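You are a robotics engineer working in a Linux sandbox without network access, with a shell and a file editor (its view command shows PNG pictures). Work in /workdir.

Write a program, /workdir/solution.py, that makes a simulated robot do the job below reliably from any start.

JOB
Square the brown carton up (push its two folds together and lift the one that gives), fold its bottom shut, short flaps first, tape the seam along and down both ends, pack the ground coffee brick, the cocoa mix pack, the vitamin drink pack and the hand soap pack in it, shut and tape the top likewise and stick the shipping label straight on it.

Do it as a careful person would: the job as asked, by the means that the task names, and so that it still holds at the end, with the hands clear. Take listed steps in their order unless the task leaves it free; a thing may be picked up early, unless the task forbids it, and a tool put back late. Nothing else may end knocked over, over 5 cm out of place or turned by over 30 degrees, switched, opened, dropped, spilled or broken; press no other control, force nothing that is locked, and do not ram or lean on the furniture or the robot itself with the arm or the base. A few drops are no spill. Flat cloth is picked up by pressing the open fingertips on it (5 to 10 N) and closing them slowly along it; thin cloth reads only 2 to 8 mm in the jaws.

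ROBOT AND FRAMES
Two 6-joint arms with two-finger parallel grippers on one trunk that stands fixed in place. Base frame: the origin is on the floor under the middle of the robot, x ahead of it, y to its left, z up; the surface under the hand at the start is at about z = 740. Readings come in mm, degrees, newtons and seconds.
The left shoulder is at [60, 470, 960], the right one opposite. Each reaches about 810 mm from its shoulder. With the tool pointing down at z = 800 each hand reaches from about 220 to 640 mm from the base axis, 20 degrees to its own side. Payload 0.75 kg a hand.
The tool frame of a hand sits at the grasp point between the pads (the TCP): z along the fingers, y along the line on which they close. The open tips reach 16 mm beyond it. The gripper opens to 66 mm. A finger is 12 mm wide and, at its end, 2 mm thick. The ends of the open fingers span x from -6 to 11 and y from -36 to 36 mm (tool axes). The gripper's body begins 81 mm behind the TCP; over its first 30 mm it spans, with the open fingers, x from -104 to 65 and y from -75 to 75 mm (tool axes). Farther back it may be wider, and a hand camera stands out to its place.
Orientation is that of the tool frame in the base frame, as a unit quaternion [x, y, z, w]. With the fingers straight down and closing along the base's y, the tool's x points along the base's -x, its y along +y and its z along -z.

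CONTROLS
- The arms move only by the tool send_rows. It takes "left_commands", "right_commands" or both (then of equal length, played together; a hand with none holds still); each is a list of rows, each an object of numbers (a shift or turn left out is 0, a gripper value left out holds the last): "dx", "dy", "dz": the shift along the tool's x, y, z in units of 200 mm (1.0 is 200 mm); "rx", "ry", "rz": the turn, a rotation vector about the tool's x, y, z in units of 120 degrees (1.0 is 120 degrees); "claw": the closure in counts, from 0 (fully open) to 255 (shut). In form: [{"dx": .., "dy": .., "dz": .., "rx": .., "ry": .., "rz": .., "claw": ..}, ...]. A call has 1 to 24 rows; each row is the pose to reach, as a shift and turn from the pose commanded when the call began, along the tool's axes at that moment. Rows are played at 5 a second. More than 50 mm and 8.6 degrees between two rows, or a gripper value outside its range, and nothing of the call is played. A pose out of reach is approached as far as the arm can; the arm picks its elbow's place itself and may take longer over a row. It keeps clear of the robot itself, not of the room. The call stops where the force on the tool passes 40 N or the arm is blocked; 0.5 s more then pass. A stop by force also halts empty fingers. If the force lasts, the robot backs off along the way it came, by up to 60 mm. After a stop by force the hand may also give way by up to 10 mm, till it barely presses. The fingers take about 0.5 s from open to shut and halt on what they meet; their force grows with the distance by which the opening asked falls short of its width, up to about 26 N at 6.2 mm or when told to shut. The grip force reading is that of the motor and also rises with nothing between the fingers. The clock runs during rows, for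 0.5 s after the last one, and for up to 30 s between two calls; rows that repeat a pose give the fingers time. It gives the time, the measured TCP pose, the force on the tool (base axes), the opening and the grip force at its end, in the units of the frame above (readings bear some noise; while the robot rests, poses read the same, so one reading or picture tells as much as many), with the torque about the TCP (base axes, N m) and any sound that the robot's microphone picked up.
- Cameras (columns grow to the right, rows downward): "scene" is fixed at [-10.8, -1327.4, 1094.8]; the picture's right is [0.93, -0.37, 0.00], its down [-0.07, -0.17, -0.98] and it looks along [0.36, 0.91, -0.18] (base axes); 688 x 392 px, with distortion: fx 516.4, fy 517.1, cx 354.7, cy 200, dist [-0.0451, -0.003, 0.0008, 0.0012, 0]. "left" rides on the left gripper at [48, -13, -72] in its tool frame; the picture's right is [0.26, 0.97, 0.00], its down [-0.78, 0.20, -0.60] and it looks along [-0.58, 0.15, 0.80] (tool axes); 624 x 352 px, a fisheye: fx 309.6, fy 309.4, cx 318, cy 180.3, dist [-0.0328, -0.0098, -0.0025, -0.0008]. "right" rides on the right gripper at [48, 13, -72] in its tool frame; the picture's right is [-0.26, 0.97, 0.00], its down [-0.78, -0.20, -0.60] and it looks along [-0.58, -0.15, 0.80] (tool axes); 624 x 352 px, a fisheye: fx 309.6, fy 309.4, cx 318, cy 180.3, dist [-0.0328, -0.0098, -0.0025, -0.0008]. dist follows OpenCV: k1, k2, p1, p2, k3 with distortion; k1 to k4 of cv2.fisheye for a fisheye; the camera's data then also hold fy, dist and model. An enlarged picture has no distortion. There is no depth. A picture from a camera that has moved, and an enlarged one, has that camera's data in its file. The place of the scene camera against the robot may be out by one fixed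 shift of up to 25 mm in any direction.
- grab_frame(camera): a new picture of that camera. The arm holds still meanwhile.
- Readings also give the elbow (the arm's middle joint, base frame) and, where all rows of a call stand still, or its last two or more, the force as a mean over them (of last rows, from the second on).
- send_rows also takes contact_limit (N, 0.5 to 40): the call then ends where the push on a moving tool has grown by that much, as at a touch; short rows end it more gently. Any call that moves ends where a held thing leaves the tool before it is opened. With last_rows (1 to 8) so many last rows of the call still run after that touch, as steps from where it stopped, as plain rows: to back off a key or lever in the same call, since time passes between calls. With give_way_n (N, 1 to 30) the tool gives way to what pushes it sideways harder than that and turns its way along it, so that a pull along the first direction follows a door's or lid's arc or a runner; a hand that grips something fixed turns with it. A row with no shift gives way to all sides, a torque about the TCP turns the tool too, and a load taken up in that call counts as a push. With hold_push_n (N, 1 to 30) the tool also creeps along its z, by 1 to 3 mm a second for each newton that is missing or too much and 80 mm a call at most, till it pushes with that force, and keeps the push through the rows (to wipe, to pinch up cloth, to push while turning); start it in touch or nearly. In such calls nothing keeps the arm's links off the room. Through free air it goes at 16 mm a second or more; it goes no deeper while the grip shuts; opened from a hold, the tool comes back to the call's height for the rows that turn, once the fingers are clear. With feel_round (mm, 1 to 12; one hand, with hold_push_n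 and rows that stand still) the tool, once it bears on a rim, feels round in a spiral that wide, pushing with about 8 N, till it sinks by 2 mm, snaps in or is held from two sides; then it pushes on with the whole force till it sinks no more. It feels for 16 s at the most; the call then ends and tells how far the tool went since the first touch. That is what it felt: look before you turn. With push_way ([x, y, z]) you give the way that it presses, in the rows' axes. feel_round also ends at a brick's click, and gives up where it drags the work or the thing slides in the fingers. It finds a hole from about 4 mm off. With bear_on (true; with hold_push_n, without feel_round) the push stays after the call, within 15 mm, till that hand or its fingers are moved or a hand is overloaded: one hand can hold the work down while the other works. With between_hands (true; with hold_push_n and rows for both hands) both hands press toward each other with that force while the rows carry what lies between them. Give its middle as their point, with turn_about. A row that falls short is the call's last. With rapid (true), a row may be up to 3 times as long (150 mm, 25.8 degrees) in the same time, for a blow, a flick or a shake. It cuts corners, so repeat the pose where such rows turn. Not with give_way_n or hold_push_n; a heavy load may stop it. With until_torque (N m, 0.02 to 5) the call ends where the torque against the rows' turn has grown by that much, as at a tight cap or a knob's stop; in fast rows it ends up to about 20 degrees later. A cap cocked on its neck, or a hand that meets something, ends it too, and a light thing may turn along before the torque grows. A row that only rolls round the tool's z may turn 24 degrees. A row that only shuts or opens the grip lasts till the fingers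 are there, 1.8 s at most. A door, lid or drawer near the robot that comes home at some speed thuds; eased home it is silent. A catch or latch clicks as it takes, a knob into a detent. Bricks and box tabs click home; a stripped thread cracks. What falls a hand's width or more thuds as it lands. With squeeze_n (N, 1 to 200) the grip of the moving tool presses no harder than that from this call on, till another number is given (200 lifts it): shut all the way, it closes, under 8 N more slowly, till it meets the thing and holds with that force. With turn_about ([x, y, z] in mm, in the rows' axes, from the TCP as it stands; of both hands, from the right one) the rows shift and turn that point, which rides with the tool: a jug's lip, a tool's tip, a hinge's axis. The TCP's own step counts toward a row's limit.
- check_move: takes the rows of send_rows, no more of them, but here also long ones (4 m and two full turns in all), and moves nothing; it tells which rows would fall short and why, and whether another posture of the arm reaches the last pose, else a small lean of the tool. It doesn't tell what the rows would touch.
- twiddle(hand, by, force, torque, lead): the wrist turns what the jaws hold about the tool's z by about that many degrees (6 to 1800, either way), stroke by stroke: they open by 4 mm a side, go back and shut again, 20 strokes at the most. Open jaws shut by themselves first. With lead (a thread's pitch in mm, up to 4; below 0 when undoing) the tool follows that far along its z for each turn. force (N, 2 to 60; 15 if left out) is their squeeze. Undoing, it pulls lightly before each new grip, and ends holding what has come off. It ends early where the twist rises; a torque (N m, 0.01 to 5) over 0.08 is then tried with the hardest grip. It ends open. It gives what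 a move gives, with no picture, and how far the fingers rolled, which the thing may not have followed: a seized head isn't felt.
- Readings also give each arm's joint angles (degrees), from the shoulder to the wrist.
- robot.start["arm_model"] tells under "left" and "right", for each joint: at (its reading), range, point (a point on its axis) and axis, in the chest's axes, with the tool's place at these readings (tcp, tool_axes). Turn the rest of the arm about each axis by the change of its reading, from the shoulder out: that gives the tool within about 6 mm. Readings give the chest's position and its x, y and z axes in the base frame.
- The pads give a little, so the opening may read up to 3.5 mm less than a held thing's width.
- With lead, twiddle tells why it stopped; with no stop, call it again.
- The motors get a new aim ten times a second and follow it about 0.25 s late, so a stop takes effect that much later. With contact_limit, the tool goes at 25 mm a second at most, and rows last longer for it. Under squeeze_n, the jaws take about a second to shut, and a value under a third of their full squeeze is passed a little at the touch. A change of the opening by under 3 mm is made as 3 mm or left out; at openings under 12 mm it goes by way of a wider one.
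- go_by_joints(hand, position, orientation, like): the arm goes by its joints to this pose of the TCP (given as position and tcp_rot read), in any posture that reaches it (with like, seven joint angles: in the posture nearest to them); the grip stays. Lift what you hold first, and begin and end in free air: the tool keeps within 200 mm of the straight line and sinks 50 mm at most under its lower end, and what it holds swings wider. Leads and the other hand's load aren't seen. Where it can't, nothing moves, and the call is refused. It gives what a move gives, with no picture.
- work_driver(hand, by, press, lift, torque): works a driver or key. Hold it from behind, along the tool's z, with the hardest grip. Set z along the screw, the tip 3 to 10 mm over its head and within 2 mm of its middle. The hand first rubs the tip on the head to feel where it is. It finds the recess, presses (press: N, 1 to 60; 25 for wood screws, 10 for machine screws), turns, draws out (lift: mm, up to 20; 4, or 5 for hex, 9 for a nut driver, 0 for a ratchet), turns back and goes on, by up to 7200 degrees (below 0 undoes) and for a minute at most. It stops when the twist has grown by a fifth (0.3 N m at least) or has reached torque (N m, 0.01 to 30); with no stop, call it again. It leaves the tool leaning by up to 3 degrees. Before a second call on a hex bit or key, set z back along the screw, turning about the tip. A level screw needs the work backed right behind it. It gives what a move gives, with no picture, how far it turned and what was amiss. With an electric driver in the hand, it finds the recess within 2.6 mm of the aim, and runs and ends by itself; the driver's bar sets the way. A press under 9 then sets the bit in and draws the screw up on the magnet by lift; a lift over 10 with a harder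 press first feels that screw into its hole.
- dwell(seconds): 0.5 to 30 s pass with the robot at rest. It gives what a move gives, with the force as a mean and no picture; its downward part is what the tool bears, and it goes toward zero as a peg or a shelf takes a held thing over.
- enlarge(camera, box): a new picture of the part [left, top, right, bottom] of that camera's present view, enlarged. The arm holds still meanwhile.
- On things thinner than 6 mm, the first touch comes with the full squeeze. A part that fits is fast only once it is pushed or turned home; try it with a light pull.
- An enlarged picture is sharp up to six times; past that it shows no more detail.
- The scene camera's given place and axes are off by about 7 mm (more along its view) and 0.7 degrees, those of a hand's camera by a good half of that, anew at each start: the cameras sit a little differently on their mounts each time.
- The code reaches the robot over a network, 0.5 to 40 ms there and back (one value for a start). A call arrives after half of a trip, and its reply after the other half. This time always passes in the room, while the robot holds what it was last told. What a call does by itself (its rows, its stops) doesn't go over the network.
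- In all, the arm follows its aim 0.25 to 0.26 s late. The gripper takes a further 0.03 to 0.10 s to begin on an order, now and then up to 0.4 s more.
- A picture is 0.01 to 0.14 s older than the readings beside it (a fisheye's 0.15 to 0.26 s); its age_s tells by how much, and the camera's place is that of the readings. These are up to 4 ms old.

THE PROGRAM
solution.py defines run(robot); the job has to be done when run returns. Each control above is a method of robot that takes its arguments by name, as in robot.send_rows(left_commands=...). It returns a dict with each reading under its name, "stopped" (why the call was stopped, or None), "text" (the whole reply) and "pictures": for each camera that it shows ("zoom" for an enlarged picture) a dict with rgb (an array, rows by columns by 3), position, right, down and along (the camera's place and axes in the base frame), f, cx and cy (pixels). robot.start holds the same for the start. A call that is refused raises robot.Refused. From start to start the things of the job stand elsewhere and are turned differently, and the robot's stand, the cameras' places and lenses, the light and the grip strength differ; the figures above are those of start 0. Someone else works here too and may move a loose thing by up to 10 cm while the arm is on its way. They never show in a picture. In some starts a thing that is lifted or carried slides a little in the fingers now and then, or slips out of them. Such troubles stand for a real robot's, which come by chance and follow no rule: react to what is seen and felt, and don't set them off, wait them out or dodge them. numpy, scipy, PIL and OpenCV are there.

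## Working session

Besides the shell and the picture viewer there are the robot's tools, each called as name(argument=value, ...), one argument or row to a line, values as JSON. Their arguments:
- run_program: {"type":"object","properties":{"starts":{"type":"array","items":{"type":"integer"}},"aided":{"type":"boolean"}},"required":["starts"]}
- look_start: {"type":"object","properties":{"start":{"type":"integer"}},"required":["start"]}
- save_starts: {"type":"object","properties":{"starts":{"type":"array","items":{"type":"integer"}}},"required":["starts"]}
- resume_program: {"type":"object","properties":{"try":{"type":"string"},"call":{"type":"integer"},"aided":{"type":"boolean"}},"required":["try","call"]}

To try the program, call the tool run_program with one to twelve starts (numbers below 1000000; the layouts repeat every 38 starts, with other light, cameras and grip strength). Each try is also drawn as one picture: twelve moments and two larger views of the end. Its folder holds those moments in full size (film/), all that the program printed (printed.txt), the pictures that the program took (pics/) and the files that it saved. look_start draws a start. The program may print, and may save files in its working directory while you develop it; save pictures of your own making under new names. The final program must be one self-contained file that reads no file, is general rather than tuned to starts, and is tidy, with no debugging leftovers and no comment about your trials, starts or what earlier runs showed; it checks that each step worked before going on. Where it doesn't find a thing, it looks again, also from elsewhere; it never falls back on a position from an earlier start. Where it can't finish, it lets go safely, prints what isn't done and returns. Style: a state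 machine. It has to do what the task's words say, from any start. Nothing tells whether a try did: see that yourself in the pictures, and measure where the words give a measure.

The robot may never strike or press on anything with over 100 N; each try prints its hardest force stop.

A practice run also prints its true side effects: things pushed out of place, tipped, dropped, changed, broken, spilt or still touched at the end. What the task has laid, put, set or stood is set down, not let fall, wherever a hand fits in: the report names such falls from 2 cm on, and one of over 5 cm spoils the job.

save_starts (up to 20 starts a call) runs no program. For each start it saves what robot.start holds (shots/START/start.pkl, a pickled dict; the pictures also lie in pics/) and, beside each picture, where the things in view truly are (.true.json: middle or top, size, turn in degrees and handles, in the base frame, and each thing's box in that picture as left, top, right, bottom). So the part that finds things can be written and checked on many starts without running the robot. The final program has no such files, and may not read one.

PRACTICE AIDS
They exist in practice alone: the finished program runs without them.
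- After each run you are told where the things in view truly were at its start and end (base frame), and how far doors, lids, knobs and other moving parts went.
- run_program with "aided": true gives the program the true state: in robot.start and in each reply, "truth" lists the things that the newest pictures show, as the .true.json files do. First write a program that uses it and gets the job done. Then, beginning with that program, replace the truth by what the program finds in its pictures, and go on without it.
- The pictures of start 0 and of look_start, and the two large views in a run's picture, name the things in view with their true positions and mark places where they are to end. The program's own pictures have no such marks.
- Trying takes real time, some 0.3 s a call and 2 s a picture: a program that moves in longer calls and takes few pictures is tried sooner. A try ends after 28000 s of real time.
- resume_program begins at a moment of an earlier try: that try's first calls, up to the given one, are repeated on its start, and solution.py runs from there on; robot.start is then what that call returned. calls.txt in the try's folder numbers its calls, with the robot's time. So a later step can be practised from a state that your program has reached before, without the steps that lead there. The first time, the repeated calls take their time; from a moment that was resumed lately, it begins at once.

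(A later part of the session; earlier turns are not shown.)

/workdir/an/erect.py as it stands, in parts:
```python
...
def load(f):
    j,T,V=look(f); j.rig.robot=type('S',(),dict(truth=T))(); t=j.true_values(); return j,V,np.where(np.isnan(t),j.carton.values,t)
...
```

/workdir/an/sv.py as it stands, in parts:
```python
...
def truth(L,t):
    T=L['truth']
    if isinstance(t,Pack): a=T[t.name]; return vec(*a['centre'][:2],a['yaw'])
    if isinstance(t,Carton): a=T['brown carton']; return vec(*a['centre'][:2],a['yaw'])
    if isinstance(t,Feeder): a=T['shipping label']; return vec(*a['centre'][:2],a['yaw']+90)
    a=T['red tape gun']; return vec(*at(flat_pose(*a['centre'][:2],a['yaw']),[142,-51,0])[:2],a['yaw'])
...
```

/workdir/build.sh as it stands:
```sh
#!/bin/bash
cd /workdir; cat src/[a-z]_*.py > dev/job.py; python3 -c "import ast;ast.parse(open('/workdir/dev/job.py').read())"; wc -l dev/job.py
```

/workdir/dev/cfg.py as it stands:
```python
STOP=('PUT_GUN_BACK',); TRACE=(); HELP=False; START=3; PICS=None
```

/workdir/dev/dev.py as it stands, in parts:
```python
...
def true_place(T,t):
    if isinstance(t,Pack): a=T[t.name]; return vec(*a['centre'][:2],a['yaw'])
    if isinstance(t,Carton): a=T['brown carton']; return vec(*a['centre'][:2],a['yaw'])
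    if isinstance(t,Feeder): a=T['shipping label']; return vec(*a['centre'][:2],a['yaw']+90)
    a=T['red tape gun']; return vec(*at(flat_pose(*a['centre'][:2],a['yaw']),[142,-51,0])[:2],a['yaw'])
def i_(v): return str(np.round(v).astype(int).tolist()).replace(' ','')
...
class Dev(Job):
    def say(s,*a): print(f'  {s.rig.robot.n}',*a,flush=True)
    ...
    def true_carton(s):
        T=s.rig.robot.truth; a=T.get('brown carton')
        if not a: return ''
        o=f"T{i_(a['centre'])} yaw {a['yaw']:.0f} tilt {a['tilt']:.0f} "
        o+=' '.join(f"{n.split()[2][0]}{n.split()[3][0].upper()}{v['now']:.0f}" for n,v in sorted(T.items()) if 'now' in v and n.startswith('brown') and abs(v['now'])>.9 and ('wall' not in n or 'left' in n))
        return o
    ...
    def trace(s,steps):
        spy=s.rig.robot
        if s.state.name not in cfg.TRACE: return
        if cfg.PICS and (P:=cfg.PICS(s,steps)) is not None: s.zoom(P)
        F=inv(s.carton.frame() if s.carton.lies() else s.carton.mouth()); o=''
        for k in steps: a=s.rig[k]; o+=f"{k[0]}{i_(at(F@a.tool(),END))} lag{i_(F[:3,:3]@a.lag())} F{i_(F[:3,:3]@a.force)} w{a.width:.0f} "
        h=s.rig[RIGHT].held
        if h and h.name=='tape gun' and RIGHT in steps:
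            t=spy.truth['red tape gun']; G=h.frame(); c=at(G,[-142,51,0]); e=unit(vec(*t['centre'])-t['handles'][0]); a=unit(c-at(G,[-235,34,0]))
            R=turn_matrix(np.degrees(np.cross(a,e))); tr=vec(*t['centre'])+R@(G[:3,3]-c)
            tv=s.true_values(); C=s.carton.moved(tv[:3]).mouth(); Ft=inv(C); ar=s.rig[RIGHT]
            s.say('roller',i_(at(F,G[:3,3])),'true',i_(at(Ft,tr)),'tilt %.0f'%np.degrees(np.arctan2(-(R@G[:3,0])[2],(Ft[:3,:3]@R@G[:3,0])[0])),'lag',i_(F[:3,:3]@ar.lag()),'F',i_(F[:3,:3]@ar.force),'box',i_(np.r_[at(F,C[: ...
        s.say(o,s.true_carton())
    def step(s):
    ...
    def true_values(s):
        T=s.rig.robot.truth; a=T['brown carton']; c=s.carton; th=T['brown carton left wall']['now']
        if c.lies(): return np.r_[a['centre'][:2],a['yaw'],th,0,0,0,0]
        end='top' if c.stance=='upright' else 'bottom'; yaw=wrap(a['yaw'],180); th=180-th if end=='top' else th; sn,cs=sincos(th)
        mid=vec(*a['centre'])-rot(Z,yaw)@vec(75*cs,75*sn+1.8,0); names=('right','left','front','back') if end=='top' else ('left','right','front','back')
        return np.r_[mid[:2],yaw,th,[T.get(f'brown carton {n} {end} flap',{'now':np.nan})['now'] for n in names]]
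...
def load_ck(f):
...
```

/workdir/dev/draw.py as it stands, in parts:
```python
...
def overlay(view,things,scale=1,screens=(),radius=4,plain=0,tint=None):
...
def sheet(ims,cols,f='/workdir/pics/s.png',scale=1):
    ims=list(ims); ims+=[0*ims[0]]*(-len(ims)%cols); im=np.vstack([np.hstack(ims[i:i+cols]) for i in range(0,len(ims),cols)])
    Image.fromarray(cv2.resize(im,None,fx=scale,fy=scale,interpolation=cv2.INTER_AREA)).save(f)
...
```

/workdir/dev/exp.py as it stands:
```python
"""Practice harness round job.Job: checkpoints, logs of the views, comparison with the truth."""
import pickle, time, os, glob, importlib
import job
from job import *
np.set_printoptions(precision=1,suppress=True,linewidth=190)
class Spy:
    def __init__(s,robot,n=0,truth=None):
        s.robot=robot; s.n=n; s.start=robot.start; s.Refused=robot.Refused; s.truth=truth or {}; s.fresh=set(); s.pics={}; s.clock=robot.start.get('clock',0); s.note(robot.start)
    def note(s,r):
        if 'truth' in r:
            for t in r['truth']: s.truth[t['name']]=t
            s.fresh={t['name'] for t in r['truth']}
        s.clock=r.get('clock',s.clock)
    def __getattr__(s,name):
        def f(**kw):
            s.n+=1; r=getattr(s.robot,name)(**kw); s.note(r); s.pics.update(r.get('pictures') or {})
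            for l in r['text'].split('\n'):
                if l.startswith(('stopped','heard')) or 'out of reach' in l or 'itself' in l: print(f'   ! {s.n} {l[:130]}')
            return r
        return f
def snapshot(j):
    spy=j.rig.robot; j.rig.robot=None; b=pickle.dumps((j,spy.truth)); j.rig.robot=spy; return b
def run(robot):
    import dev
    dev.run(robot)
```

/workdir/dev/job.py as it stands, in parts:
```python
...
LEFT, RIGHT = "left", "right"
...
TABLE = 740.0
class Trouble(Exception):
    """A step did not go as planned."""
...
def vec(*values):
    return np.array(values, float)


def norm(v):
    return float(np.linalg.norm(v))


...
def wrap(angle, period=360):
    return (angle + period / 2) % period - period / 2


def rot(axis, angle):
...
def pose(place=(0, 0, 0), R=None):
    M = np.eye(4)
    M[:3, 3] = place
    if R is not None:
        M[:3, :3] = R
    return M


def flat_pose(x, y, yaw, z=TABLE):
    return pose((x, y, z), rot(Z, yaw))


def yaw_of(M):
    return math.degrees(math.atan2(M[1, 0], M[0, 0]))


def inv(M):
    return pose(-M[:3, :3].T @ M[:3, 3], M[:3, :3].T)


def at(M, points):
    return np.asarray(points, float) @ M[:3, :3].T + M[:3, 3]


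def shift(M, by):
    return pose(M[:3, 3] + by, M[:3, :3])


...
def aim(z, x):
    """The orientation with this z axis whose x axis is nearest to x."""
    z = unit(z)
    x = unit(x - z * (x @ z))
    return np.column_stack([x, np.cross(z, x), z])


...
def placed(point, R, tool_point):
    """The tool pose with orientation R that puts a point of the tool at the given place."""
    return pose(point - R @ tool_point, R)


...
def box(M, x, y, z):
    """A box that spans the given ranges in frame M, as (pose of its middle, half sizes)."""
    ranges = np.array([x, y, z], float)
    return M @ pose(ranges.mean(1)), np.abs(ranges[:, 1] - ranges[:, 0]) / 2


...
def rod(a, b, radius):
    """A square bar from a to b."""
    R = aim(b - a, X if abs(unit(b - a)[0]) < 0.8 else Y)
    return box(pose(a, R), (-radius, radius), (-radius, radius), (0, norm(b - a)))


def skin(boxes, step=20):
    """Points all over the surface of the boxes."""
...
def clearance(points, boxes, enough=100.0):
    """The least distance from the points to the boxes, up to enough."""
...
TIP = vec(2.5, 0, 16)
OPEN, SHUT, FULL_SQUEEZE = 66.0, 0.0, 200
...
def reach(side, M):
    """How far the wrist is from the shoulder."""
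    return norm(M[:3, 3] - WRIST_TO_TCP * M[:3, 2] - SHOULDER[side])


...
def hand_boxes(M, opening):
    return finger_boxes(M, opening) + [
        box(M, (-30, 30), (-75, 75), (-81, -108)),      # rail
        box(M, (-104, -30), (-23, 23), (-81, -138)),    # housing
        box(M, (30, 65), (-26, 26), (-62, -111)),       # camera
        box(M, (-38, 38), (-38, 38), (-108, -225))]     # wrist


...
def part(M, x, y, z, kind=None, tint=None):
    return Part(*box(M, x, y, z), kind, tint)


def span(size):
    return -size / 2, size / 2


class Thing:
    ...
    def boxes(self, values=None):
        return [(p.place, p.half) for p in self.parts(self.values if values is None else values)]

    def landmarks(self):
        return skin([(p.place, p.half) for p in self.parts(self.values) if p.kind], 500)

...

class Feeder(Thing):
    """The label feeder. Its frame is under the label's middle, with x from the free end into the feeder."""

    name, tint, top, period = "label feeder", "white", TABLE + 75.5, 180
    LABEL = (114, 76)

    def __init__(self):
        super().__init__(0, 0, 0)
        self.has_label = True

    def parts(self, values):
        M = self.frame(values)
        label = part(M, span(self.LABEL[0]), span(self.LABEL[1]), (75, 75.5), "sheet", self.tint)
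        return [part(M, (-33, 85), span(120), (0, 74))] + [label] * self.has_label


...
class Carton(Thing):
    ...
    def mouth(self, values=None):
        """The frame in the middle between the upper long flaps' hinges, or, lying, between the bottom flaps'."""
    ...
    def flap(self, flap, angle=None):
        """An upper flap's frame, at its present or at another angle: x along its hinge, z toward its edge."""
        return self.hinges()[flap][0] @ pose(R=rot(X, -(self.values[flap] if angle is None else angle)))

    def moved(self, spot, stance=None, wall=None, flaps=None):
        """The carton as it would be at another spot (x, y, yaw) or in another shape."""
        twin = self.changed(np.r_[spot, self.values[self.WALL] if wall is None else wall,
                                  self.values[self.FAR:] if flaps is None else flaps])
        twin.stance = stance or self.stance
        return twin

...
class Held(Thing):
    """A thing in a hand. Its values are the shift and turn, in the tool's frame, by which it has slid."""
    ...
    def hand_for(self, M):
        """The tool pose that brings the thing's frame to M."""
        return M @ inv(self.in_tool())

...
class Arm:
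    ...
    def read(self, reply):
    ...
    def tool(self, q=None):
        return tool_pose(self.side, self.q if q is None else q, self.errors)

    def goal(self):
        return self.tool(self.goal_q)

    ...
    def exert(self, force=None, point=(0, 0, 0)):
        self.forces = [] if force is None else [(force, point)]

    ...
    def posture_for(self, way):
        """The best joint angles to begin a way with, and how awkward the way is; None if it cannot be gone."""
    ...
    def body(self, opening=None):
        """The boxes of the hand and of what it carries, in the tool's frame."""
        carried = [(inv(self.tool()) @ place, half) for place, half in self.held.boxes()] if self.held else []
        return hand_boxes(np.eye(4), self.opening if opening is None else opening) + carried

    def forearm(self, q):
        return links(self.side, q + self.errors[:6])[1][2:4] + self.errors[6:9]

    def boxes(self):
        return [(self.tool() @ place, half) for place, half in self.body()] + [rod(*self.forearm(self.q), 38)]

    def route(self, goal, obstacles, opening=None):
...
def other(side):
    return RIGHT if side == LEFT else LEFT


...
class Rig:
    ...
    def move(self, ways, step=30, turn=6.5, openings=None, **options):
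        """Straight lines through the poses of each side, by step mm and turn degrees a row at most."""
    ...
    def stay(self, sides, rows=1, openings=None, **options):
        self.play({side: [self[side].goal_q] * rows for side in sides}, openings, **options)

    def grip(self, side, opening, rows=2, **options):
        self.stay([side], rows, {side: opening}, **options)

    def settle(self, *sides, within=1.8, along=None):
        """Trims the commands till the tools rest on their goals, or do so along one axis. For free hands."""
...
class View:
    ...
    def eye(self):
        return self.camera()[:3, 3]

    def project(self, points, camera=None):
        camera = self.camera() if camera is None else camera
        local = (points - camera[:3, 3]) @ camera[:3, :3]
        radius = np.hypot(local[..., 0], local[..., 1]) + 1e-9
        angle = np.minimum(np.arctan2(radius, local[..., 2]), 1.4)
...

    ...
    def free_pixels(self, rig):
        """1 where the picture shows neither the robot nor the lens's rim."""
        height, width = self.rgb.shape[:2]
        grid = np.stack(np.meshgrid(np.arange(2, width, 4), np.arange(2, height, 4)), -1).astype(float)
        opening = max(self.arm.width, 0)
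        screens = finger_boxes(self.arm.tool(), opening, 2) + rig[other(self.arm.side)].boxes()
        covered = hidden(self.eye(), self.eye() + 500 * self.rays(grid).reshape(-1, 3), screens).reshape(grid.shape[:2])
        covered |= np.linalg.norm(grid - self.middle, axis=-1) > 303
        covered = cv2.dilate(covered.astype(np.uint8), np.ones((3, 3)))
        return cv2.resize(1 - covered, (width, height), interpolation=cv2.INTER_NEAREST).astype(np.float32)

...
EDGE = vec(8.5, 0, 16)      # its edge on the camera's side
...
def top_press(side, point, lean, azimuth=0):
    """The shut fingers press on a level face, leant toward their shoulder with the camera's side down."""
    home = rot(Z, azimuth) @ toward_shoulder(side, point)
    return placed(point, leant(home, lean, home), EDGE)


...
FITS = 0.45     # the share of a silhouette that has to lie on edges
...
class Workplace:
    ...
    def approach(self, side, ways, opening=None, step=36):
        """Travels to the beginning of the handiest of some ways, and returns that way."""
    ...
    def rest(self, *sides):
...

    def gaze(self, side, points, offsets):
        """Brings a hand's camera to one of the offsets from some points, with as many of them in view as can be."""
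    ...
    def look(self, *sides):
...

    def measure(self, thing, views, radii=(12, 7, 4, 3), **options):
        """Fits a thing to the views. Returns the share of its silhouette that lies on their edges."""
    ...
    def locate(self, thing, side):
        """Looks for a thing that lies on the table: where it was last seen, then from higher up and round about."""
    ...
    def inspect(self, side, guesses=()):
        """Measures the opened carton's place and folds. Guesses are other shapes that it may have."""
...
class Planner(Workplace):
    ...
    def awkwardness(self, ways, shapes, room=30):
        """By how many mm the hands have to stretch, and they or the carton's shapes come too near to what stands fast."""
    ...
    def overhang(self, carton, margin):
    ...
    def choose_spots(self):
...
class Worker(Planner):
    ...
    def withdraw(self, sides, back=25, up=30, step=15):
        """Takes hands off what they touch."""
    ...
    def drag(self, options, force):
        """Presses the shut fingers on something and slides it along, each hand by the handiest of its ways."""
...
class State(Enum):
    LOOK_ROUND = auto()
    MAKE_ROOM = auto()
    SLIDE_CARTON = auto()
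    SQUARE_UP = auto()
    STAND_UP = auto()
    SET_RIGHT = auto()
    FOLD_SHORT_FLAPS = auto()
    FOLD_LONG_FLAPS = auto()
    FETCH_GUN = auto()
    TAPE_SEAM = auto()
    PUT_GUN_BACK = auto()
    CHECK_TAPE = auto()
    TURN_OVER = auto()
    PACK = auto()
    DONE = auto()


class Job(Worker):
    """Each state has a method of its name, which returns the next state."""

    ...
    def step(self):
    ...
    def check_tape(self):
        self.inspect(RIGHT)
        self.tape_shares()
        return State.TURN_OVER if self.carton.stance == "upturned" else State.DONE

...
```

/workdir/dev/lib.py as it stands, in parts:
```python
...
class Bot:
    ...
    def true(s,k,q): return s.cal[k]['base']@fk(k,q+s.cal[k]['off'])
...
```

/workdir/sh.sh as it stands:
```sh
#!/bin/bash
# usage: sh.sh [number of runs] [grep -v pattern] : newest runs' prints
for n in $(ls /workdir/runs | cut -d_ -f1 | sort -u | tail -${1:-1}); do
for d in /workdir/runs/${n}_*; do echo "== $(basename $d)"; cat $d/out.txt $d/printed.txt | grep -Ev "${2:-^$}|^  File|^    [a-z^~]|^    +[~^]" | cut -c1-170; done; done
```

View /workdir/start0/pics/000_scene.png

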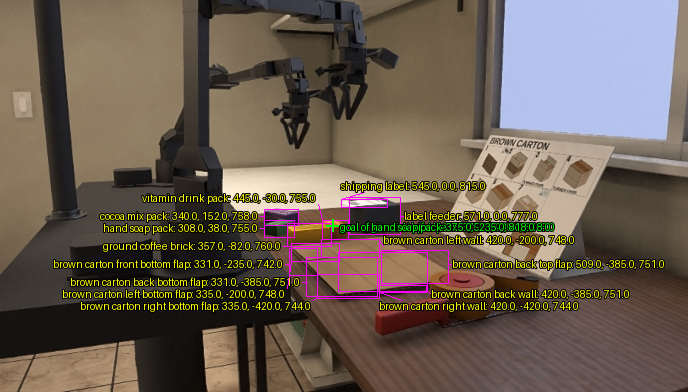

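```bash
cd /workdir; python3 - <<'P'
import json,glob
for s in range(20):
    f=glob.glob(f'shots/{s}/pics/*scene.true.json')
    if not f: continue
    J=json.load(open(f[0])); L=J if isinstance(J,list) else [v for k,v in J.items() if isinstance(v,list)][0]
    T={t['name']:t for t in L}
    if s==0: print(J.keys() if isinstance(J,dict) else ''); print({k:{a:b for a,b in v.items() if a!='box'} for k,v in T.items() if 'label' in k})
    print(s,[(k[:8],v['centre'],v.get('yaw')) for k,v in T.items() if 'shipping' in k or 'gun' in k])
P
cat runs/055_start18/out.txt | cut -c1-220 | tail -30; ls runs/054*; cat runs/054*/out.txt | cut -c1-220 | tail -30
```

```text
dict_keys(['time_s', 'things'])
{'shipping label': {'name': 'shipping label', 'centre': [545.0, 0.0, 815.0], 'size': [76.0, 114.0, 0.0], 'yaw': -90.0, 'tilt': 0, 'foot_top_z': [814.0, 816.0]}, 'label feeder': {'name': 'label feeder', 'centre': [571.0, 0.0, 777.0], 'size': [120.0, 118.0, 75.0], 'yaw': -90.0, 'tilt': 0, 'foot_top_z': [740.0, 815.0]}}
0 [('shipping', [545.0, 0.0, 815.0], -90.0)]
1 [('shipping', [534.0, 83.0, 815.0], -103.0)]
2 [('shipping', [537.0, -42.0, 815.0], -95.0)]
3 [('shipping', [545.0, 50.0, 815.0], -90.0)]
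4 [('shipping', [542.0, 39.0, 815.0], -83.0)]
5 [('shipping', [643.0, 143.0, 815.0], -72.0)]
6 [('shipping', [589.0, -33.0, 815.0], -122.0)]
7 [('shipping', [651.0, 111.0, 815.0], -103.0)]
8 [('shipping', [582.0, 77.0, 815.0], -92.0)]
9 [('shipping', [552.0, 179.0, 815.0], -72.0)]
10 [('shipping', [563.0, -12.0, 815.0], -85.0)]
11 [('shipping', [526.0, 96.0, 815.0], -90.0)]
12 [('shipping', [595.0, 150.0, 815.0], -90.0)]
13 [('shipping', [603.0, 86.0, 815.0], -110.0)]
14 [('shipping', [575.0, 182.0, 815.0], -101.0)]
15 [('shipping', [656.0, 88.0, 815.0], -113.0)]
16 [('shipping', [545.0, 171.0, 815.0], -108.0)]
17 [('shipping', [611.0, 62.0, 815.0], -56.0)]
18 [('shipping', [545.0, 100.0, 815.0], -90.0)]
19 [('shipping', [595.0, 150.0, 815.0], -90.0)]
   settle 1 {'l': (array([2.6, 0.4, 1. ]), array([0. , 0.9, 0.6]))}
242 above tip [-9.9 -0.8 99.5] F [ 0.3 -1.4  2.4] label [ 17.  -21.3  74. ] -98.0 38 [958.0, 1028.0]
244 70 tip [-9.3 -0.  70.6] F [-0.2 -1.8  0.6] label [ 17.  -21.3  46. ] -97.0 37 [931.0, 1000.0]
246 55 tip [-9.6  0.7 56.5] F [ 0.  -0.8  1.9] label [ 17.9 -20.2  33. ] -97.0 35 [919.0, 985.0]
248 40 tip [-19.1   1.5  43.3] F [ 0.6 -0.9  1.1] label [ 10.9 -21.   26. ] -95.0 28 [919.0, 971.0]
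250 22 tip [-26.7   1.4  24. ] F [-0.2 -1.5  1.2] label [  7.  -21.5  17. ] -94.0 18 [919.0, 953.0]
252 6 tip [-30.4   1.6   8.2] F [ 1.3 -1.4  1.4] label [  4.  -21.9   9. ] -93.0 3 [919.0, 937.0]
254 open tip [-29.5   1.6  11.7] F [1.1 1.  5.7] label [  2.9 -21.    7. ] -93.0 0 [919.0, 933.0]
256 back tip [-45.9   2.7  12.6] F [ 1.8 -5.4  2.3] label [-12.5 -18.8   9. ] -92.0 3 [924.0, 931.0]
258 back tip [-77.9   3.   11.7] F [ 1.8 -6.5  0. ] label [-34.8  -9.4   8. ] -86.0 3 [924.0, 929.0]
260 away tip [-99.5   0.1  57.3] F [-0.3  1.1 -2. ] label [-28.7  -9.7   1. ] -86.0 0 [919.0, 920.0]
calls.txt
film
film.png
hist.pkl
out.txt
pics
printed.txt
solution.py
v_226_l.png
v_230_z.png
v_232_z.png
v_234_z.png
v_236_z.png
v_238_z.png
v_239_l.png
    shipping label  {'centre': [545.0, 100.0, 815.0], 'size': [76.0, 114.0, 0.0], 'yaw': -90.0, 'tilt': 0, 'foot_top_z': [814.0, 816.0]}
    label feeder  {'centre': [571.0, 100.0, 777.0], 'size': [120.0, 118.0, 75.0], 'yaw': -90.0, 'tilt': 0, 'foot_top_z': [740.0, 815.0]}
   plan left (27, 4, array([ 59,  25,  99, 102, -51,  24]), array([ 61,  18,  99, 108, -55,  17]))
   settle 1 {'l': (array([ 1.1, -0.2,  9.7]), array([-0.5,  1.7, -0.8]))}
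   ! 227 ['stopped in row 5 (left hand): the force on the tool passed its limit at 40 N (the readings are from after the stop); the commanded pose is now the measured one']
   ! 228 ['stopped in row 1 (left hand): the force on the tool passed its limit at 40 N (the readings are from after the stop); the commanded pose is now the measured one']
   settle 1 {'l': (array([ 14.4,  15.9, -12.7]), array([-12.5, -16.7,  10.7]))}
4.8
    shipping label  {'centre': [556.0, 94.0, 819.0], 'size': [76.0, 114.0, 0.0], 'yaw': -86.0, 'tilt': 5, 'foot_top_z': [815.0, 823.0]}
[ 2.7 -3.1 -0.9] 0.0
    shipping label  {'centre': [534.0, 94.0, 830.0], 'size': [76.0, 114.0, 0.0], 'yaw': -84.0, 'tilt': 30, 'foot_top_z': [811.0, 849.0]}
[ 2.6 -3.3 -2.3] 0.0
    shipping label  {'centre': [514.0, 95.0, 834.0], 'size': [76.0, 114.0, 0.0], 'yaw': -86.0, 'tilt': 19, 'foot_top_z': [815.0, 854.0]}
[-0.6  0.6 -3. ] 0.0
    shipping label  {'centre': [484.0, 94.0, 946.0], 'size': [76.0, 114.0, 0.0], 'yaw': -92.0, 'tilt': 42, 'foot_top_z': [907.0, 986.0]}
    label feeder  {'centre': [582.0, 96.0, 777.0], 'size': [120.0, 118.0, 75.0], 'yaw': -86.0, 'tilt': 0, 'foot_top_z': [740.0, 815.0]}
```

```bash
cd /workdir; python3 - <<'P'
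import sys,glob; sys.path.insert(0,'dev')
from draw import *
F=sorted(glob.glob('runs/055_start18/v_*.png')); ims=[cv2.imread(f)[...,::-1] for f in F]; print(ims[0].shape); sheet([cv2.resize(i,(400,270),interpolation=cv2.INTER_AREA) for i in ims],3)
P
```

```text
(389, 688, 3)
```

View /workdir/pics/s.png

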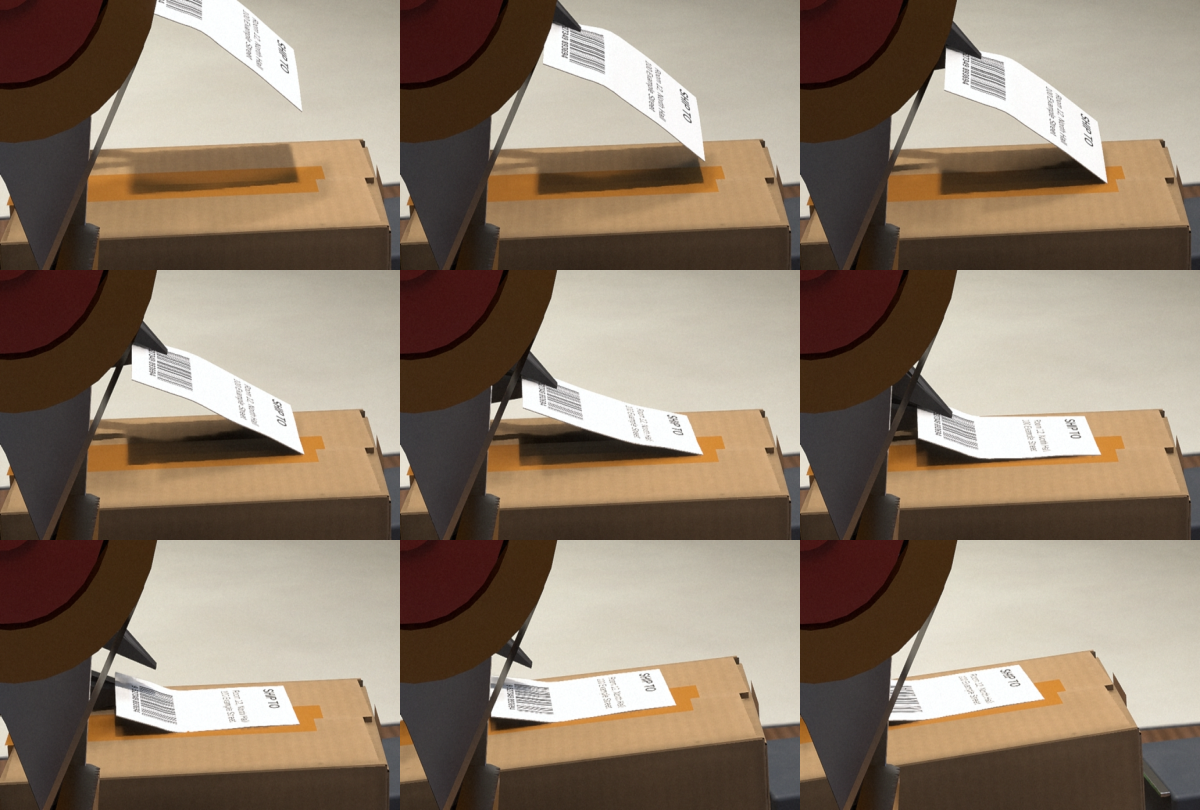

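```bash
cd /workdir; cat > dev/trial.py <<'P'
from job import *
def shot(s,side,point,offsets,name):
    s.gaze(side,np.array([point,point+1.]),offsets); v=s.look(side)[0]; p=v.project(point)
    b=[int(np.clip(p[0]-90,0,444)),int(np.clip(p[1]-60,0,232))]; r=s.rig.robot.enlarge(camera=side,box=b+[b[0]+180,b[1]+120]); cv2.imwrite(f'v_{name}.png',r['pictures']['zoom']['rgb'][...,::-1])
P
python3 - <<'P'
import sys; sys.path.insert(0,'an'); from sub import *
sub('b','''class Feeder(Thing):
    """The label feeder. Its frame is under the label's middle, with x from the free end into the feeder."""

    name, tint, top, period = "label feeder", "white", TABLE + 75.5, 180
    LABEL = (114, 76)

    def __init__(self):
        super().__init__(0, 0, 0)
        self.has_label = True

    def parts(self, values):
        M = self.frame(values)
        label = part(M, span(self.LABEL[0]), span(self.LABEL[1]), (75, 75.5), "sheet", self.tint)
        return [part(M, (-33, 85), span(120), (0, 74))] + [label] * self.has_label
''','''class Label(Thing):
    """The shipping label. Its frame is in its middle, with x away from the end by which it is taken."""

    name, tint = "shipping label", "white"
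    LENGTH, WIDTH = 114, 76

    def __init__(self, M, droop=(0, 0)):
        super().__init__(*M[:2, 3], yaw_of(M))
        self.top, self.droop = M[2, 3], droop

    def frame(self, values=None):
        return flat_pose(*(self.values if values is None else values), self.top)

    def parts(self, values):
        """Its three thirds; from the jaws, the second and the last hang down."""
        M, third, parts = self.frame(values) @ pose(-self.LENGTH / 2 * X), self.LENGTH / 3, []
        for bend in (*self.droop, 0):
            parts.append(part(M, (0, third), span(self.WIDTH), span(0.5), "sheet", self.tint))
            M = M @ pose(third * X, rot(Y, bend))
        return parts


class Feeder(Thing):
    """The label feeder. Its frame is under the label's middle, with x from the free end into the feeder."""

    name, tint, top, period = "label feeder", "white", TABLE + 75.5, 180

    def __init__(self):
        super().__init__(0, 0, 0)
        self.has_label = True

    def label_place(self):
        return self.frame() @ pose(75.2 * Z)

    def parts(self, values):
        M = self.frame(values)
        label = part(M, span(Label.LENGTH), span(Label.WIDTH), (75, 75.5), "sheet", self.tint)
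        return [part(M, (-33, 85), span(120), (0, 74))] + [label] * self.has_label
''')
sub('b','''    def moved(self, spot, stance=None''','''    def label_place(self):
        """The label's frame where it is to stick: in the middle of the left top flap."""
        return self.mouth() @ pose((0, 39, 2.3))

    def moved(self, spot, stance=None''')
open('src/e_ways.py','a').write('''

def label_hand(place, along, height, pitch):
    """The left fingertips on the label's end, at (along, height) in the frame of a label that lies flat."""
    return place @ placed(vec(along, 0, height), rot(Y, pitch) @ aim(X, -Y), TIP)


def peeling_way(feeder):
    """The jaws come nearly level over the label's free end, and draw it off upward."""
    return [label_hand(feeder.label_place(), *stage)
            for stage in ((-85, 14, 15), (-67, 6, 15), (-40, 0, 15), (-43, 14, 20), (-55, 50, 24), (-65, 115, 24))]


def sticking_way(place):
    """The label's hanging end touches first, and the rest of it is laid down toward the hand."""
    return [label_hand(place, along, height, 24) for along, height in ((-12, 90), (-14, 58), (-24, 38), (-33, 20), (-39, 5))]


def label_press(place, along, across):
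    return top_press(RIGHT, at(place, (along, across, 0)), 14, 25)
''')
open('src/g_plan.py','a').write('''
    def labelling_spot(self):
        """The nearest spot for the shut carton at which it is out of the left hand's way to the label."""
        here = self.carton.values[:3]
        hand = np.concatenate([at(M, skin(hand_boxes(np.eye(4), 40), 25)) for M in peeling_way(self.feeder)[:3]])

        def cost(step):
            carton = self.carton.moved(here + step)
            walls = box(carton.frame(), span(228), span(158), (0, 106))
            ways = [(LEFT, M) for M in sticking_way(carton.label_place())[::4]]
            return self.awkwardness(ways, [walls], 20) + 3 * self.overhang(carton, -25) + \\
                6 * (22 - clearance(hand, [walls], 22)) + 0.1 * norm(step) + 25 * step.any()

        return here + min((vec(x, y, 0) for x in range(-45, 46, 15) for y in range(-195, 46, 15)), key=cost)
''')
open('src/h_skills.py','a').write('''
    def peel_label(self):
        rig, arm, feeder = self.rig, self.rig[LEFT], self.feeder
        way = self.approach(LEFT, [peeling_way(feeder)], 40)
        rig.move({LEFT: way[1]}, 9)
        rig.settle(LEFT)
        rig.move({LEFT: way[2]}, 6)
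        miss = at(inv(arm.tool()), way[2][:3, 3]) * (1, 0, 1)
        rig.grip(LEFT, SHUT, 3, squeeze_n=FULL_SQUEEZE)
        rig.move({LEFT: way[3:]}, 7)
        feeder.has_label = False
        arm.held = Held(Label(feeder.label_place(), (22, 8)), arm, pose(miss) @ inv(label_hand(np.eye(4), -40, 0, 0)))

    def lay_label(self):
        """Lays the label down. The right hand holds it while the finger under it is drawn out."""
        rig, arm, place = self.rig, self.rig[LEFT], self.carton.label_place()
        way = [arm.held.hand_for(M @ inv(label_hand(np.eye(4), -40, 0, 0))) for M in sticking_way(place)]
        rig.move({LEFT: way[0]}, 10)
        rig.settle(LEFT)
        rig.move({LEFT: way[1:-1]}, 8)
        rig.settle(LEFT)
        rig.move({LEFT: way[-1]}, 4)
        arm.held = None
        self.press_label([(30, 0)], 10)
        leaves = [shift(way[-1], place[:3, :3] @ vec(along, 0, up)) for along, up in ((-2, 7), (-30, 9), (-50, 25), (-70, 70))]
        rig.move({LEFT: leaves[0]}, 3, openings={LEFT: 14})
        rig.move({LEFT: leaves[1]}, 4)
        rig.move({LEFT: leaves[2:]}, 10)

    def press_label(self, points, force):
        """The right hand presses on points of the label, one after the other, and stays on the last."""
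        rig, place = self.rig, self.carton.label_place()
        presses = [label_press(place, *point) for point in points]
        if not rig[RIGHT].forces:
            self.approach(RIGHT, [[shift(presses[0], 30 * Z)] + presses], SHUT)
        for M in presses:
            rig[RIGHT].exert()
            rig.move({RIGHT: [shift(rig[RIGHT].goal(), 16 * Z), shift(M, 16 * Z), M]}, 12)
            rig[RIGHT].exert(-force * Z, EDGE)
            rig.stay([RIGHT], 2)
''')
sub('i','''    PACK = auto()
''','''    PACK = auto()
    CLEAR_LABEL = auto()
    FETCH_LABEL = auto()
    STICK_LABEL = auto()
    CHECK_LABEL = auto()
''')
sub('i','''"upturned" else State.DONE''','''"upturned" else State.CLEAR_LABEL''')
open('src/i_job.py','a').write('''
    def clear_label(self):
        carton = self.carton
        self.locate(self.feeder, LEFT)
        spot = self.labelling_spot()
        if norm(spot - carton.values[:3]) < 1 or self.visits[self.state] > 3:
            return State.FETCH_LABEL
        self.rest(LEFT)
        self.drag({RIGHT: [[top_press(RIGHT, at(stage.mouth(), (0, 0, 2)), 10) for stage in (carton, carton.moved(spot))]]}, 12)
        carton.values[:3] = spot
        self.inspect(RIGHT)
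        self.rest(RIGHT)
        return State.CLEAR_LABEL

    def fetch_label(self):
        self.rest(RIGHT)
        self.peel_label()
        return State.STICK_LABEL

    def stick_label(self):
        held = self.rig[LEFT].held
        self.approach(LEFT, [sticking_way(self.carton.label_place())], step=24)
        self.rig.settle(LEFT)
        self.gaze(RIGHT, held.landmarks(), [vec(x, y, 230) for x in (0, 50, 100) for y in (-40, -90)])
        views = self.look(RIGHT)
        self.measure(self.carton, views, (12, 7, 4, 3), plain=0.15)
        if self.measure(held, views, (20, 12, 7, 4, 3)) < FITS:
            raise Trouble("the label is not in the jaws")
        self.lay_label()
        self.rest(LEFT)
        self.press_label([(along, across) for along in (38, 0, -38) for across in (-20, 20)], 8)
        self.withdraw([RIGHT], 0, 40)
        return State.CHECK_LABEL

    def check_label(self):
        self.inspect(RIGHT)
        label = Label(self.carton.label_place())
        self.gaze(RIGHT, label.landmarks(), [vec(x, y, 230) for x in (0, -50, 50) for y in (-40, -90)])
        self.measure(label, self.look(RIGHT), (20, 12, 7, 4, 3))
        self.rest(RIGHT)
        return State.DONE
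''')
P
./build.sh; python3 - <<'P'
import re
s=open('/workdir/dev/dev.py').read()
s=s.replace("if isinstance(t,Feeder):","if isinstance(t,(Feeder,Label)):")
open('/workdir/dev/dev.py','w').write(s)
P
cat > an/lab.py <<'P'
import sys; sys.path.insert(0,'/workdir/dev')
from off import *
import dev
done=set()
for f in sorted(glob.glob('runs/*/ck/*MAKE_ROOM*'),reverse=True):
    st=f.split('/')[1].split('_')[1]
    if st in done: continue
    done.add(st); j,T=dev.load_ck(f); j.choose_spots(); j.carton=j.carton.moved(j.closing_spot,'upright',90,[90]*4); j.seen={j.carton,j.feeder,j.gun}
    t=time.time(); sp=j.labelling_spot(); j.carton.values[:3]=sp; w=sticking_way(j.carton.label_place()); p=peeling_way(j.feeder)
    hand=np.concatenate([at(M,skin(hand_boxes(np.eye(4),40),25)) for M in p[:3]])
    print(st,'edge',j.near_edge,'feeder',i_(j.feeder.values),'W',i_(j.closing_spot),'L',i_(sp),'reach %.0f %.0f'%(max(reach(LEFT,M) for M in w),max(reach(LEFT,M) for M in p)),'clear %.0f table %.0f'%(clearance(hand,j.carton.boxes()),hand[:,2].min()-740),[i_(np.r_[x[0],x[1]]) if (x:=j.rig[LEFT].posture_for(y)) else None for y in (p,w)],'%.1fs'%(time.time()-t))
P
python3 an/lab.py
```

```text
2299 dev/job.py
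start5 edge 284.0 feeder [640,141,18] W [405,-80,-11] L [405,-110,-11] reach 525 536 clear 26 table 28 ['[155,53,56,73,93,-66,35]', '[93,72,42,72,107,-55,12]'] 0.4s
start3 edge 232.0 feeder [544,48,0] W [375,-95,-11] L [390,-140,-11] reach 549 488 clear 35 table 28 ['[99,66,48,92,-101,62,-131]', '[128,77,47,62,106,-62,9]'] 0.4s
start13 edge 236.0 feeder [600,90,-20] W [375,-65,-18] L [375,-65,-18] reach 454 433 clear 79 table 28 ['[67,47,41,110,34,-50,73]', '[40,74,30,93,93,-48,25]'] 0.4s
start0 edge 216.0 feeder [534,5,0] W [360,-95,-11] L [375,-170,-11] reach 575 523 clear 21 table 28 ['[109,67,54,79,-89,62,-139]', '[165,77,53,49,115,-65,3]'] 0.4s
start4 edge 180.0 feeder [540,38,6] W [360,-95,-11] L [375,-155,-11] reach 560 520 clear 19 table 28 ['[93,68,54,79,-90,69,-137]', '[123,78,50,56,109,-62,9]'] 0.4s
start2 edge 184.0 feeder [536,-40,-6] W [360,-110,-18] L [360,-200,-18] reach 581 542 clear 21 table 28 ['[134,67,56,73,88,-59,34]', '[197,77,55,45,115,-58,-5]'] 0.4s
```

```bash
cd /workdir; python3 - <<'P'
s=open('/workdir/dev/dev.py').read()
s=s.replace("""        s.say(o,s.true_carton())""","""        if 'LABEL' in s.state.name:
            t=spy.truth['shipping label']; tv=s.true_values(); L=s.carton.moved(tv[:3]).label_place()
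            s.say(o,'label',i_(at(inv(L),t['centre'])),'yaw %.0f tilt %.0f'%(wrap(t['yaw']+90-tv[2],180),t['tilt']),i_(np.array(t['foot_top_z'])-L[2,3]),'box',i_(tv[:3])); return
        s.say(o,s.true_carton())""")
open('/workdir/dev/dev.py','w').write(s)
P
echo "STOP=(); TRACE=('FETCH_LABEL','STICK_LABEL'); HELP=False; START=3; PICS=None" > dev/cfg.py
```

```text
(no output)
```

resume_program(
  try="084_start3",
  call=518,
  aided=true,
)

```text
start 3: the program ran to its end; ended at 1076 s after 39 calls; force stops 0; side effects: wj label is still touched; picture: runs/088_start3/film.png
truly, at the start (base frame, mm): brown carton middle [420.0, -185.0, 742.0], turned -90.0 degrees; ground coffee brick middle [315.0, 70.0, 760.0], turned 140.0 degrees; brown carton inside top [375.0, -185.0, 818.0], turned -90.0 degrees; cocoa mix pack middle [320.0, 167.0, 758.0], turned -4.0 degrees; vitamin drink pack middle [447.0, -21.0, 755.0], turned -7.0 degrees; hand soap pack middle [457.0, 192.0, 755.0], turned -129.0 degrees; shipping label middle [545.0, 50.0, 815.0], turned -90.0 degrees; brown carton left wall middle [420.0, -150.0, 748.0], turned to 2.0 degrees (shut 90.0, open 0.0); brown carton left bottom flap middle [335.0, -150.0, 748.0], turned to 0.0 degrees (shut 90.0, open 0.0); brown carton front bottom flap middle [331.0, -185.0, 742.0], turned to 0.0 degrees (shut 90.0, open 0.0); brown carton left top flap middle [505.0, -150.0, 748.0], turned to 0.0 degrees (shut 90.0, open 0.0); brown carton front top flap middle [509.0, -185.0, 742.0], turned to 0.0 degrees (shut 90.0, open 0.0); brown carton back wall middle [420.0, -335.0, 751.0], turned to 178.0 degrees (shut 90.0, open 0.0); brown carton back bottom flap middle [331.0, -335.0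, 751.0], turned to 0.0 degrees (shut 90.0, open 0.0); brown carton back top flap middle [509.0, -335.0, 751.0], turned to 0.0 degrees (shut 90.0, open 0.0); brown carton right wall middle [420.0, -370.0, 744.0], turned to 2.0 degrees (shut 90.0, open 0.0)
truly, at the end (base frame, mm): brown carton middle [388.0, -42.0, 792.0], turned -9.0 degrees; shipping label middle [405.0, -83.0, 911.0], turned -99.0 degrees; brown carton front top flap middle [382.0, -80.0, 843.0], turned to 90.3 degrees (shut 90.0, open 0.0); brown carton left top flap middle [306.0, -105.0, 839.0], turned to 89.9 degrees (shut 90.0, open 0.0); brown carton back top flap middle [375.0, -157.0, 843.0], turned to 90.2 degrees (shut 90.0, open 0.0); brown carton right top flap middle [451.0, -132.0, 839.0], turned to 89.9 degrees (shut 90.0, open 0.0); brown carton left wall middle [268.0, -100.0, 792.0], turned to 87.6 degrees (shut 90.0, open 0.0); brown carton back wall middle [369.0, -195.0, 792.0], turned to 92.4 degrees (shut 90.0, open 0.0); brown carton front bottom flap middle [382.0, -80.0, 742.0], turned to 90.0 degrees (shut 90.0, open 0.0); brown carton right wall middle [489.0, -137.0, 792.0], turned to 87.6 degrees (shut 90.0, open 0.0); brown carton back bottom flap middle [375.0, -157.0, 742.0], turned to 90.0 degrees (shut 90.0, open 0.0); label feeder middle [571.0, 50.0, 777.0], turned -90.0 degrees
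truly, parts that move: brown carton left wall turns from 90 (shut) to 0 (open) degrees: 2 at the start, 2 to 87.8 on the way, 87.6 at the end; brown carton left bottom flap turns from 90 (shut) to 0 (open) degrees: 0 at the start, 0 to 90 on the way, 89.7 at the end; brown carton front bottom flap turns from 90 (shut) to 0 (open) degrees: 0 at the start, 0 to 90.3 on the way, 90 at the end; brown carton left top flap turns from 90 (shut) to 0 (open) degrees: 0 at the start, 0 to 126.2 on the way, 89.9 at the end; brown carton front top flap turns from 90 (shut) to 0 (open) degrees: 0 at the start, 0 to 90.3 on the way, 90.3 at the end; brown carton back wall turns from 90 (shut) to 0 (open) degrees: 178 at the start, 92.2 to 178 on the way, 92.4 at the end; brown carton back bottom flap turns from 90 (shut) to 0 (open) degrees: 0 at the start, 0 to 90.3 on the way, 90 at the end; brown carton back top flap turns from 90 (shut) to 0 (open) degrees: 0 at the start, -67.2 to 90.4 on the way, 90.2 at the end
```

```bash
cd /workdir; ./sh.sh
```

```text
== 088_start3
0.6 from /workdir/runs/084_start3/ck/0518_CHECK_TAPE_t1011.pkl
518 t=1011 CHECK_TAPE
  521 inspected [369,-93,-8,92,86,84,74,110] err [-2,-2,0,-1,-4,-6,-16,20] tilt 90
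   tape [  0. 100. 100.]
530 t=1030 CLEAR_LABEL
  533 see label  46/60 [544,48,0] by [0,-4,5] err[-1,-2,0]
  542 inspected [379,-122,-9,93,74,83,67,120] err [0,-3,0,0,-16,-6,-23,29] tilt 90
543 t=1051 CLEAR_LABEL
  546 see label  43/60 [544,48,0] by [0,-1,5] err[-1,-2,0]
546 t=1054 FETCH_LABEL
  547 r[94,-263,212] lag[0,0,2] F[-3,-1,-1] w66  label [138,153,-31] yaw 9 tilt 0 [-32,-30] box [379,-118,-9]
  548 l[54,182,-9] lag[3,0,6] F[-2,4,1] w40  label [138,153,-31] yaw 9 tilt 0 [-32,-30] box [379,-118,-9]
  549 l[73,186,-17] lag[3,1,5] F[-3,3,2] w40  label [138,153,-31] yaw 9 tilt 0 [-32,-30] box [379,-118,-9]
  550 l[71,185,-21] lag[1,-1,1] F[0,0,2] w40  label [138,153,-31] yaw 9 tilt 0 [-32,-30] box [379,-118,-9]
  551 l[96,190,-27] lag[-1,1,2] F[-4,3,2] w40  label [138,153,-31] yaw 9 tilt 0 [-32,-30] box [379,-118,-9]
  552 l[97,190,-24] lag[1,0,4] F[-8,5,8] w0  label [139,153,-27] yaw 9 tilt 0 [-31,-22] box [379,-118,-9]
  553 l[72,186,85] lag[0,0,-1] F[1,0,-2] w0  label [104,148,58] yaw 9 tilt 38 [25,90] box [379,-118,-9]
553 t=1070 STICK_LABEL
  554 l[-12,43,93] lag[0,2,0] F[-2,5,0] w0  label [18,1,64] yaw 0 tilt 41 [30,98] box [379,-118,-9]
  555 r[34,-23,201] lag[0,-1,1] F[-3,-3,-1] w66  label [20,0,65] yaw 0 tilt 38 [33,97] box [379,-118,-9]
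  557 see shippi BAD 0/0 [0,0,0,0,0,0] by [0,0,0,0,0,0] err[-6,-3,-5]
Traceback (most recent call last):
job.Trouble: the label is not in the jaws
```

```bash
cd /workdir; tail -6 runs/088_start3/calls.txt | cut -c1-150; python3 - <<'P'
import sys; sys.path.insert(0,'an'); from sub import *
sub('c','''    def boxes(self):
        return [(self.tool() @ place, half) for place, half in self.body()] + [rod(*self.forearm(self.q), 38)]
''','''    def own_boxes(self):
        return hand_boxes(self.tool(), self.opening) + [rod(*self.forearm(self.q), 38)]

    def boxes(self):
        return self.own_boxes() + (self.held.boxes() if self.held else [])
''')
sub('d','rig[other(self.arm.side)].boxes()','rig[other(self.arm.side)].own_boxes()')
P
./build.sh; cat > an/lv.py <<'P'
import sys; sys.path.insert(0,'/workdir/dev')
from off import *
j,T,V=look(sys.argv[1]); h=j.rig[LEFT].held; c=j.carton
a=overlay(V[0],[h],1); print(j.measure(h,V,(20,12,7,4,3)),h.values,j.support); sheet([a,overlay(V[0],[h,c],1,tint='white')],2)
P
python3 an/lv.py runs/088_start3/looks/0557.pkl
```

```text
552 1065.5 s send_rows
553 1069.9 s send_rows
554 1072.6 s send_rows
555 1075.4 s send_rows
556 1076.4 s dwell
557 1076.4 s grab_frame
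2302 dev/job.pyTraceback (most recent call last):
  File "/workdir/an/lv.py", line 4, in <module>
    a=overlay(V[0],[h],1); print(j.measure(h,V,(20,12,7,4,3)),h.values,j.support); sheet([a,overlay(V[0],[h,c],1,tint='white')],2)
                                 ~~~~~~~~~^^^^^^^^^^^^^^^^^^^
  File "/workdir/dev/dev.py", line 20, in measure
    v0=thing.values.copy(); ok=Job.measure(s,thing,views,*a,**k); T=s.rig.robot.truth; e=''
                                                                    ^^^^^^^^^^^^^^^^^
AttributeError: 'NoneType' object has no attribute 'truth'
```

View /workdir/pics/s.png

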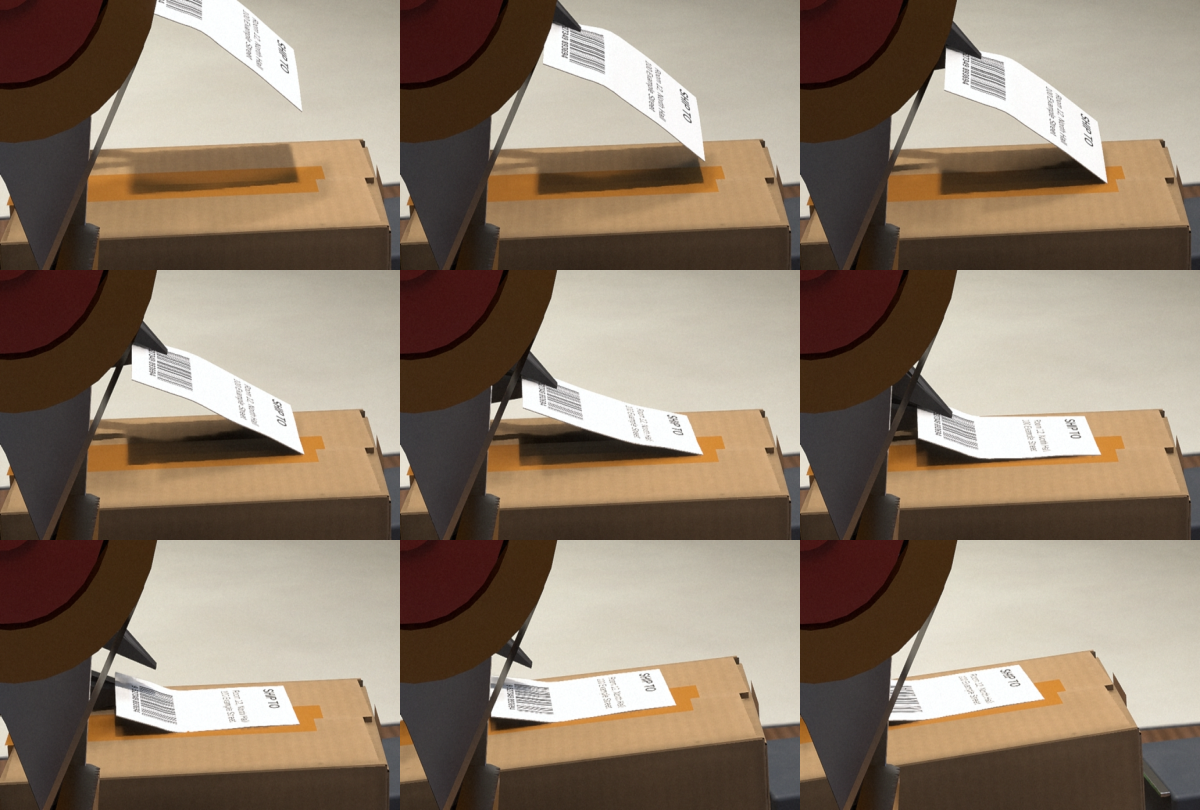

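```bash
cd /workdir; sed -i 's/j.measure(h,/Job.measure(j,h,/' an/lv.py; python3 an/lv.py runs/088_start3/looks/0557.pkl
```

```text
0.9347826086956522 [ 0.7 -0.5  0.   7.8 -0.  -0.7] (np.int64(43), np.int64(46))
```

View /workdir/pics/s.png

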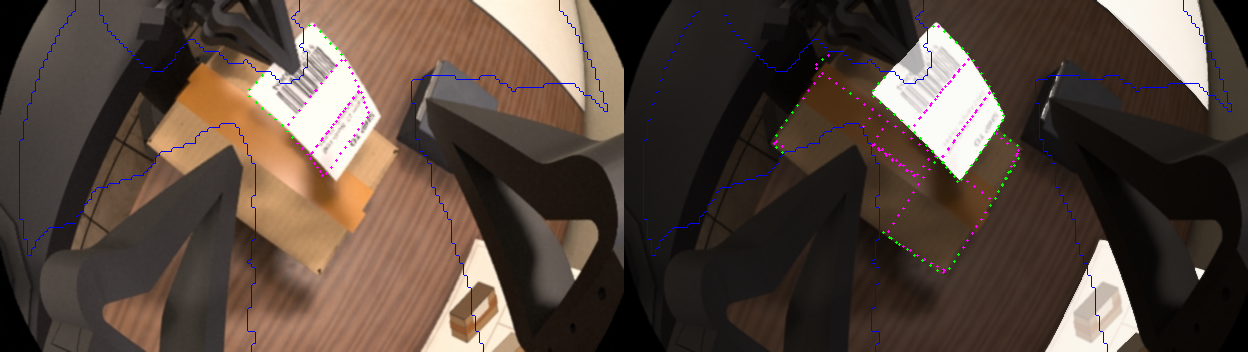

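```bash
cd /workdir; python3 - <<'P'
import sys; sys.path.insert(0,'an'); from sub import *
sub('h','(22, 8))','(14, 6))')
sub('i','''        self.lay_label()
''','''        held.values[1::2] = 0, 0, 0
        self.lay_label()
'''.replace("held.values[1::2] = 0, 0, 0","held.values *= (1, 0, 1, 0, 1, 0)"))
P
./build.sh
```

```text
2303 dev/job.py
```

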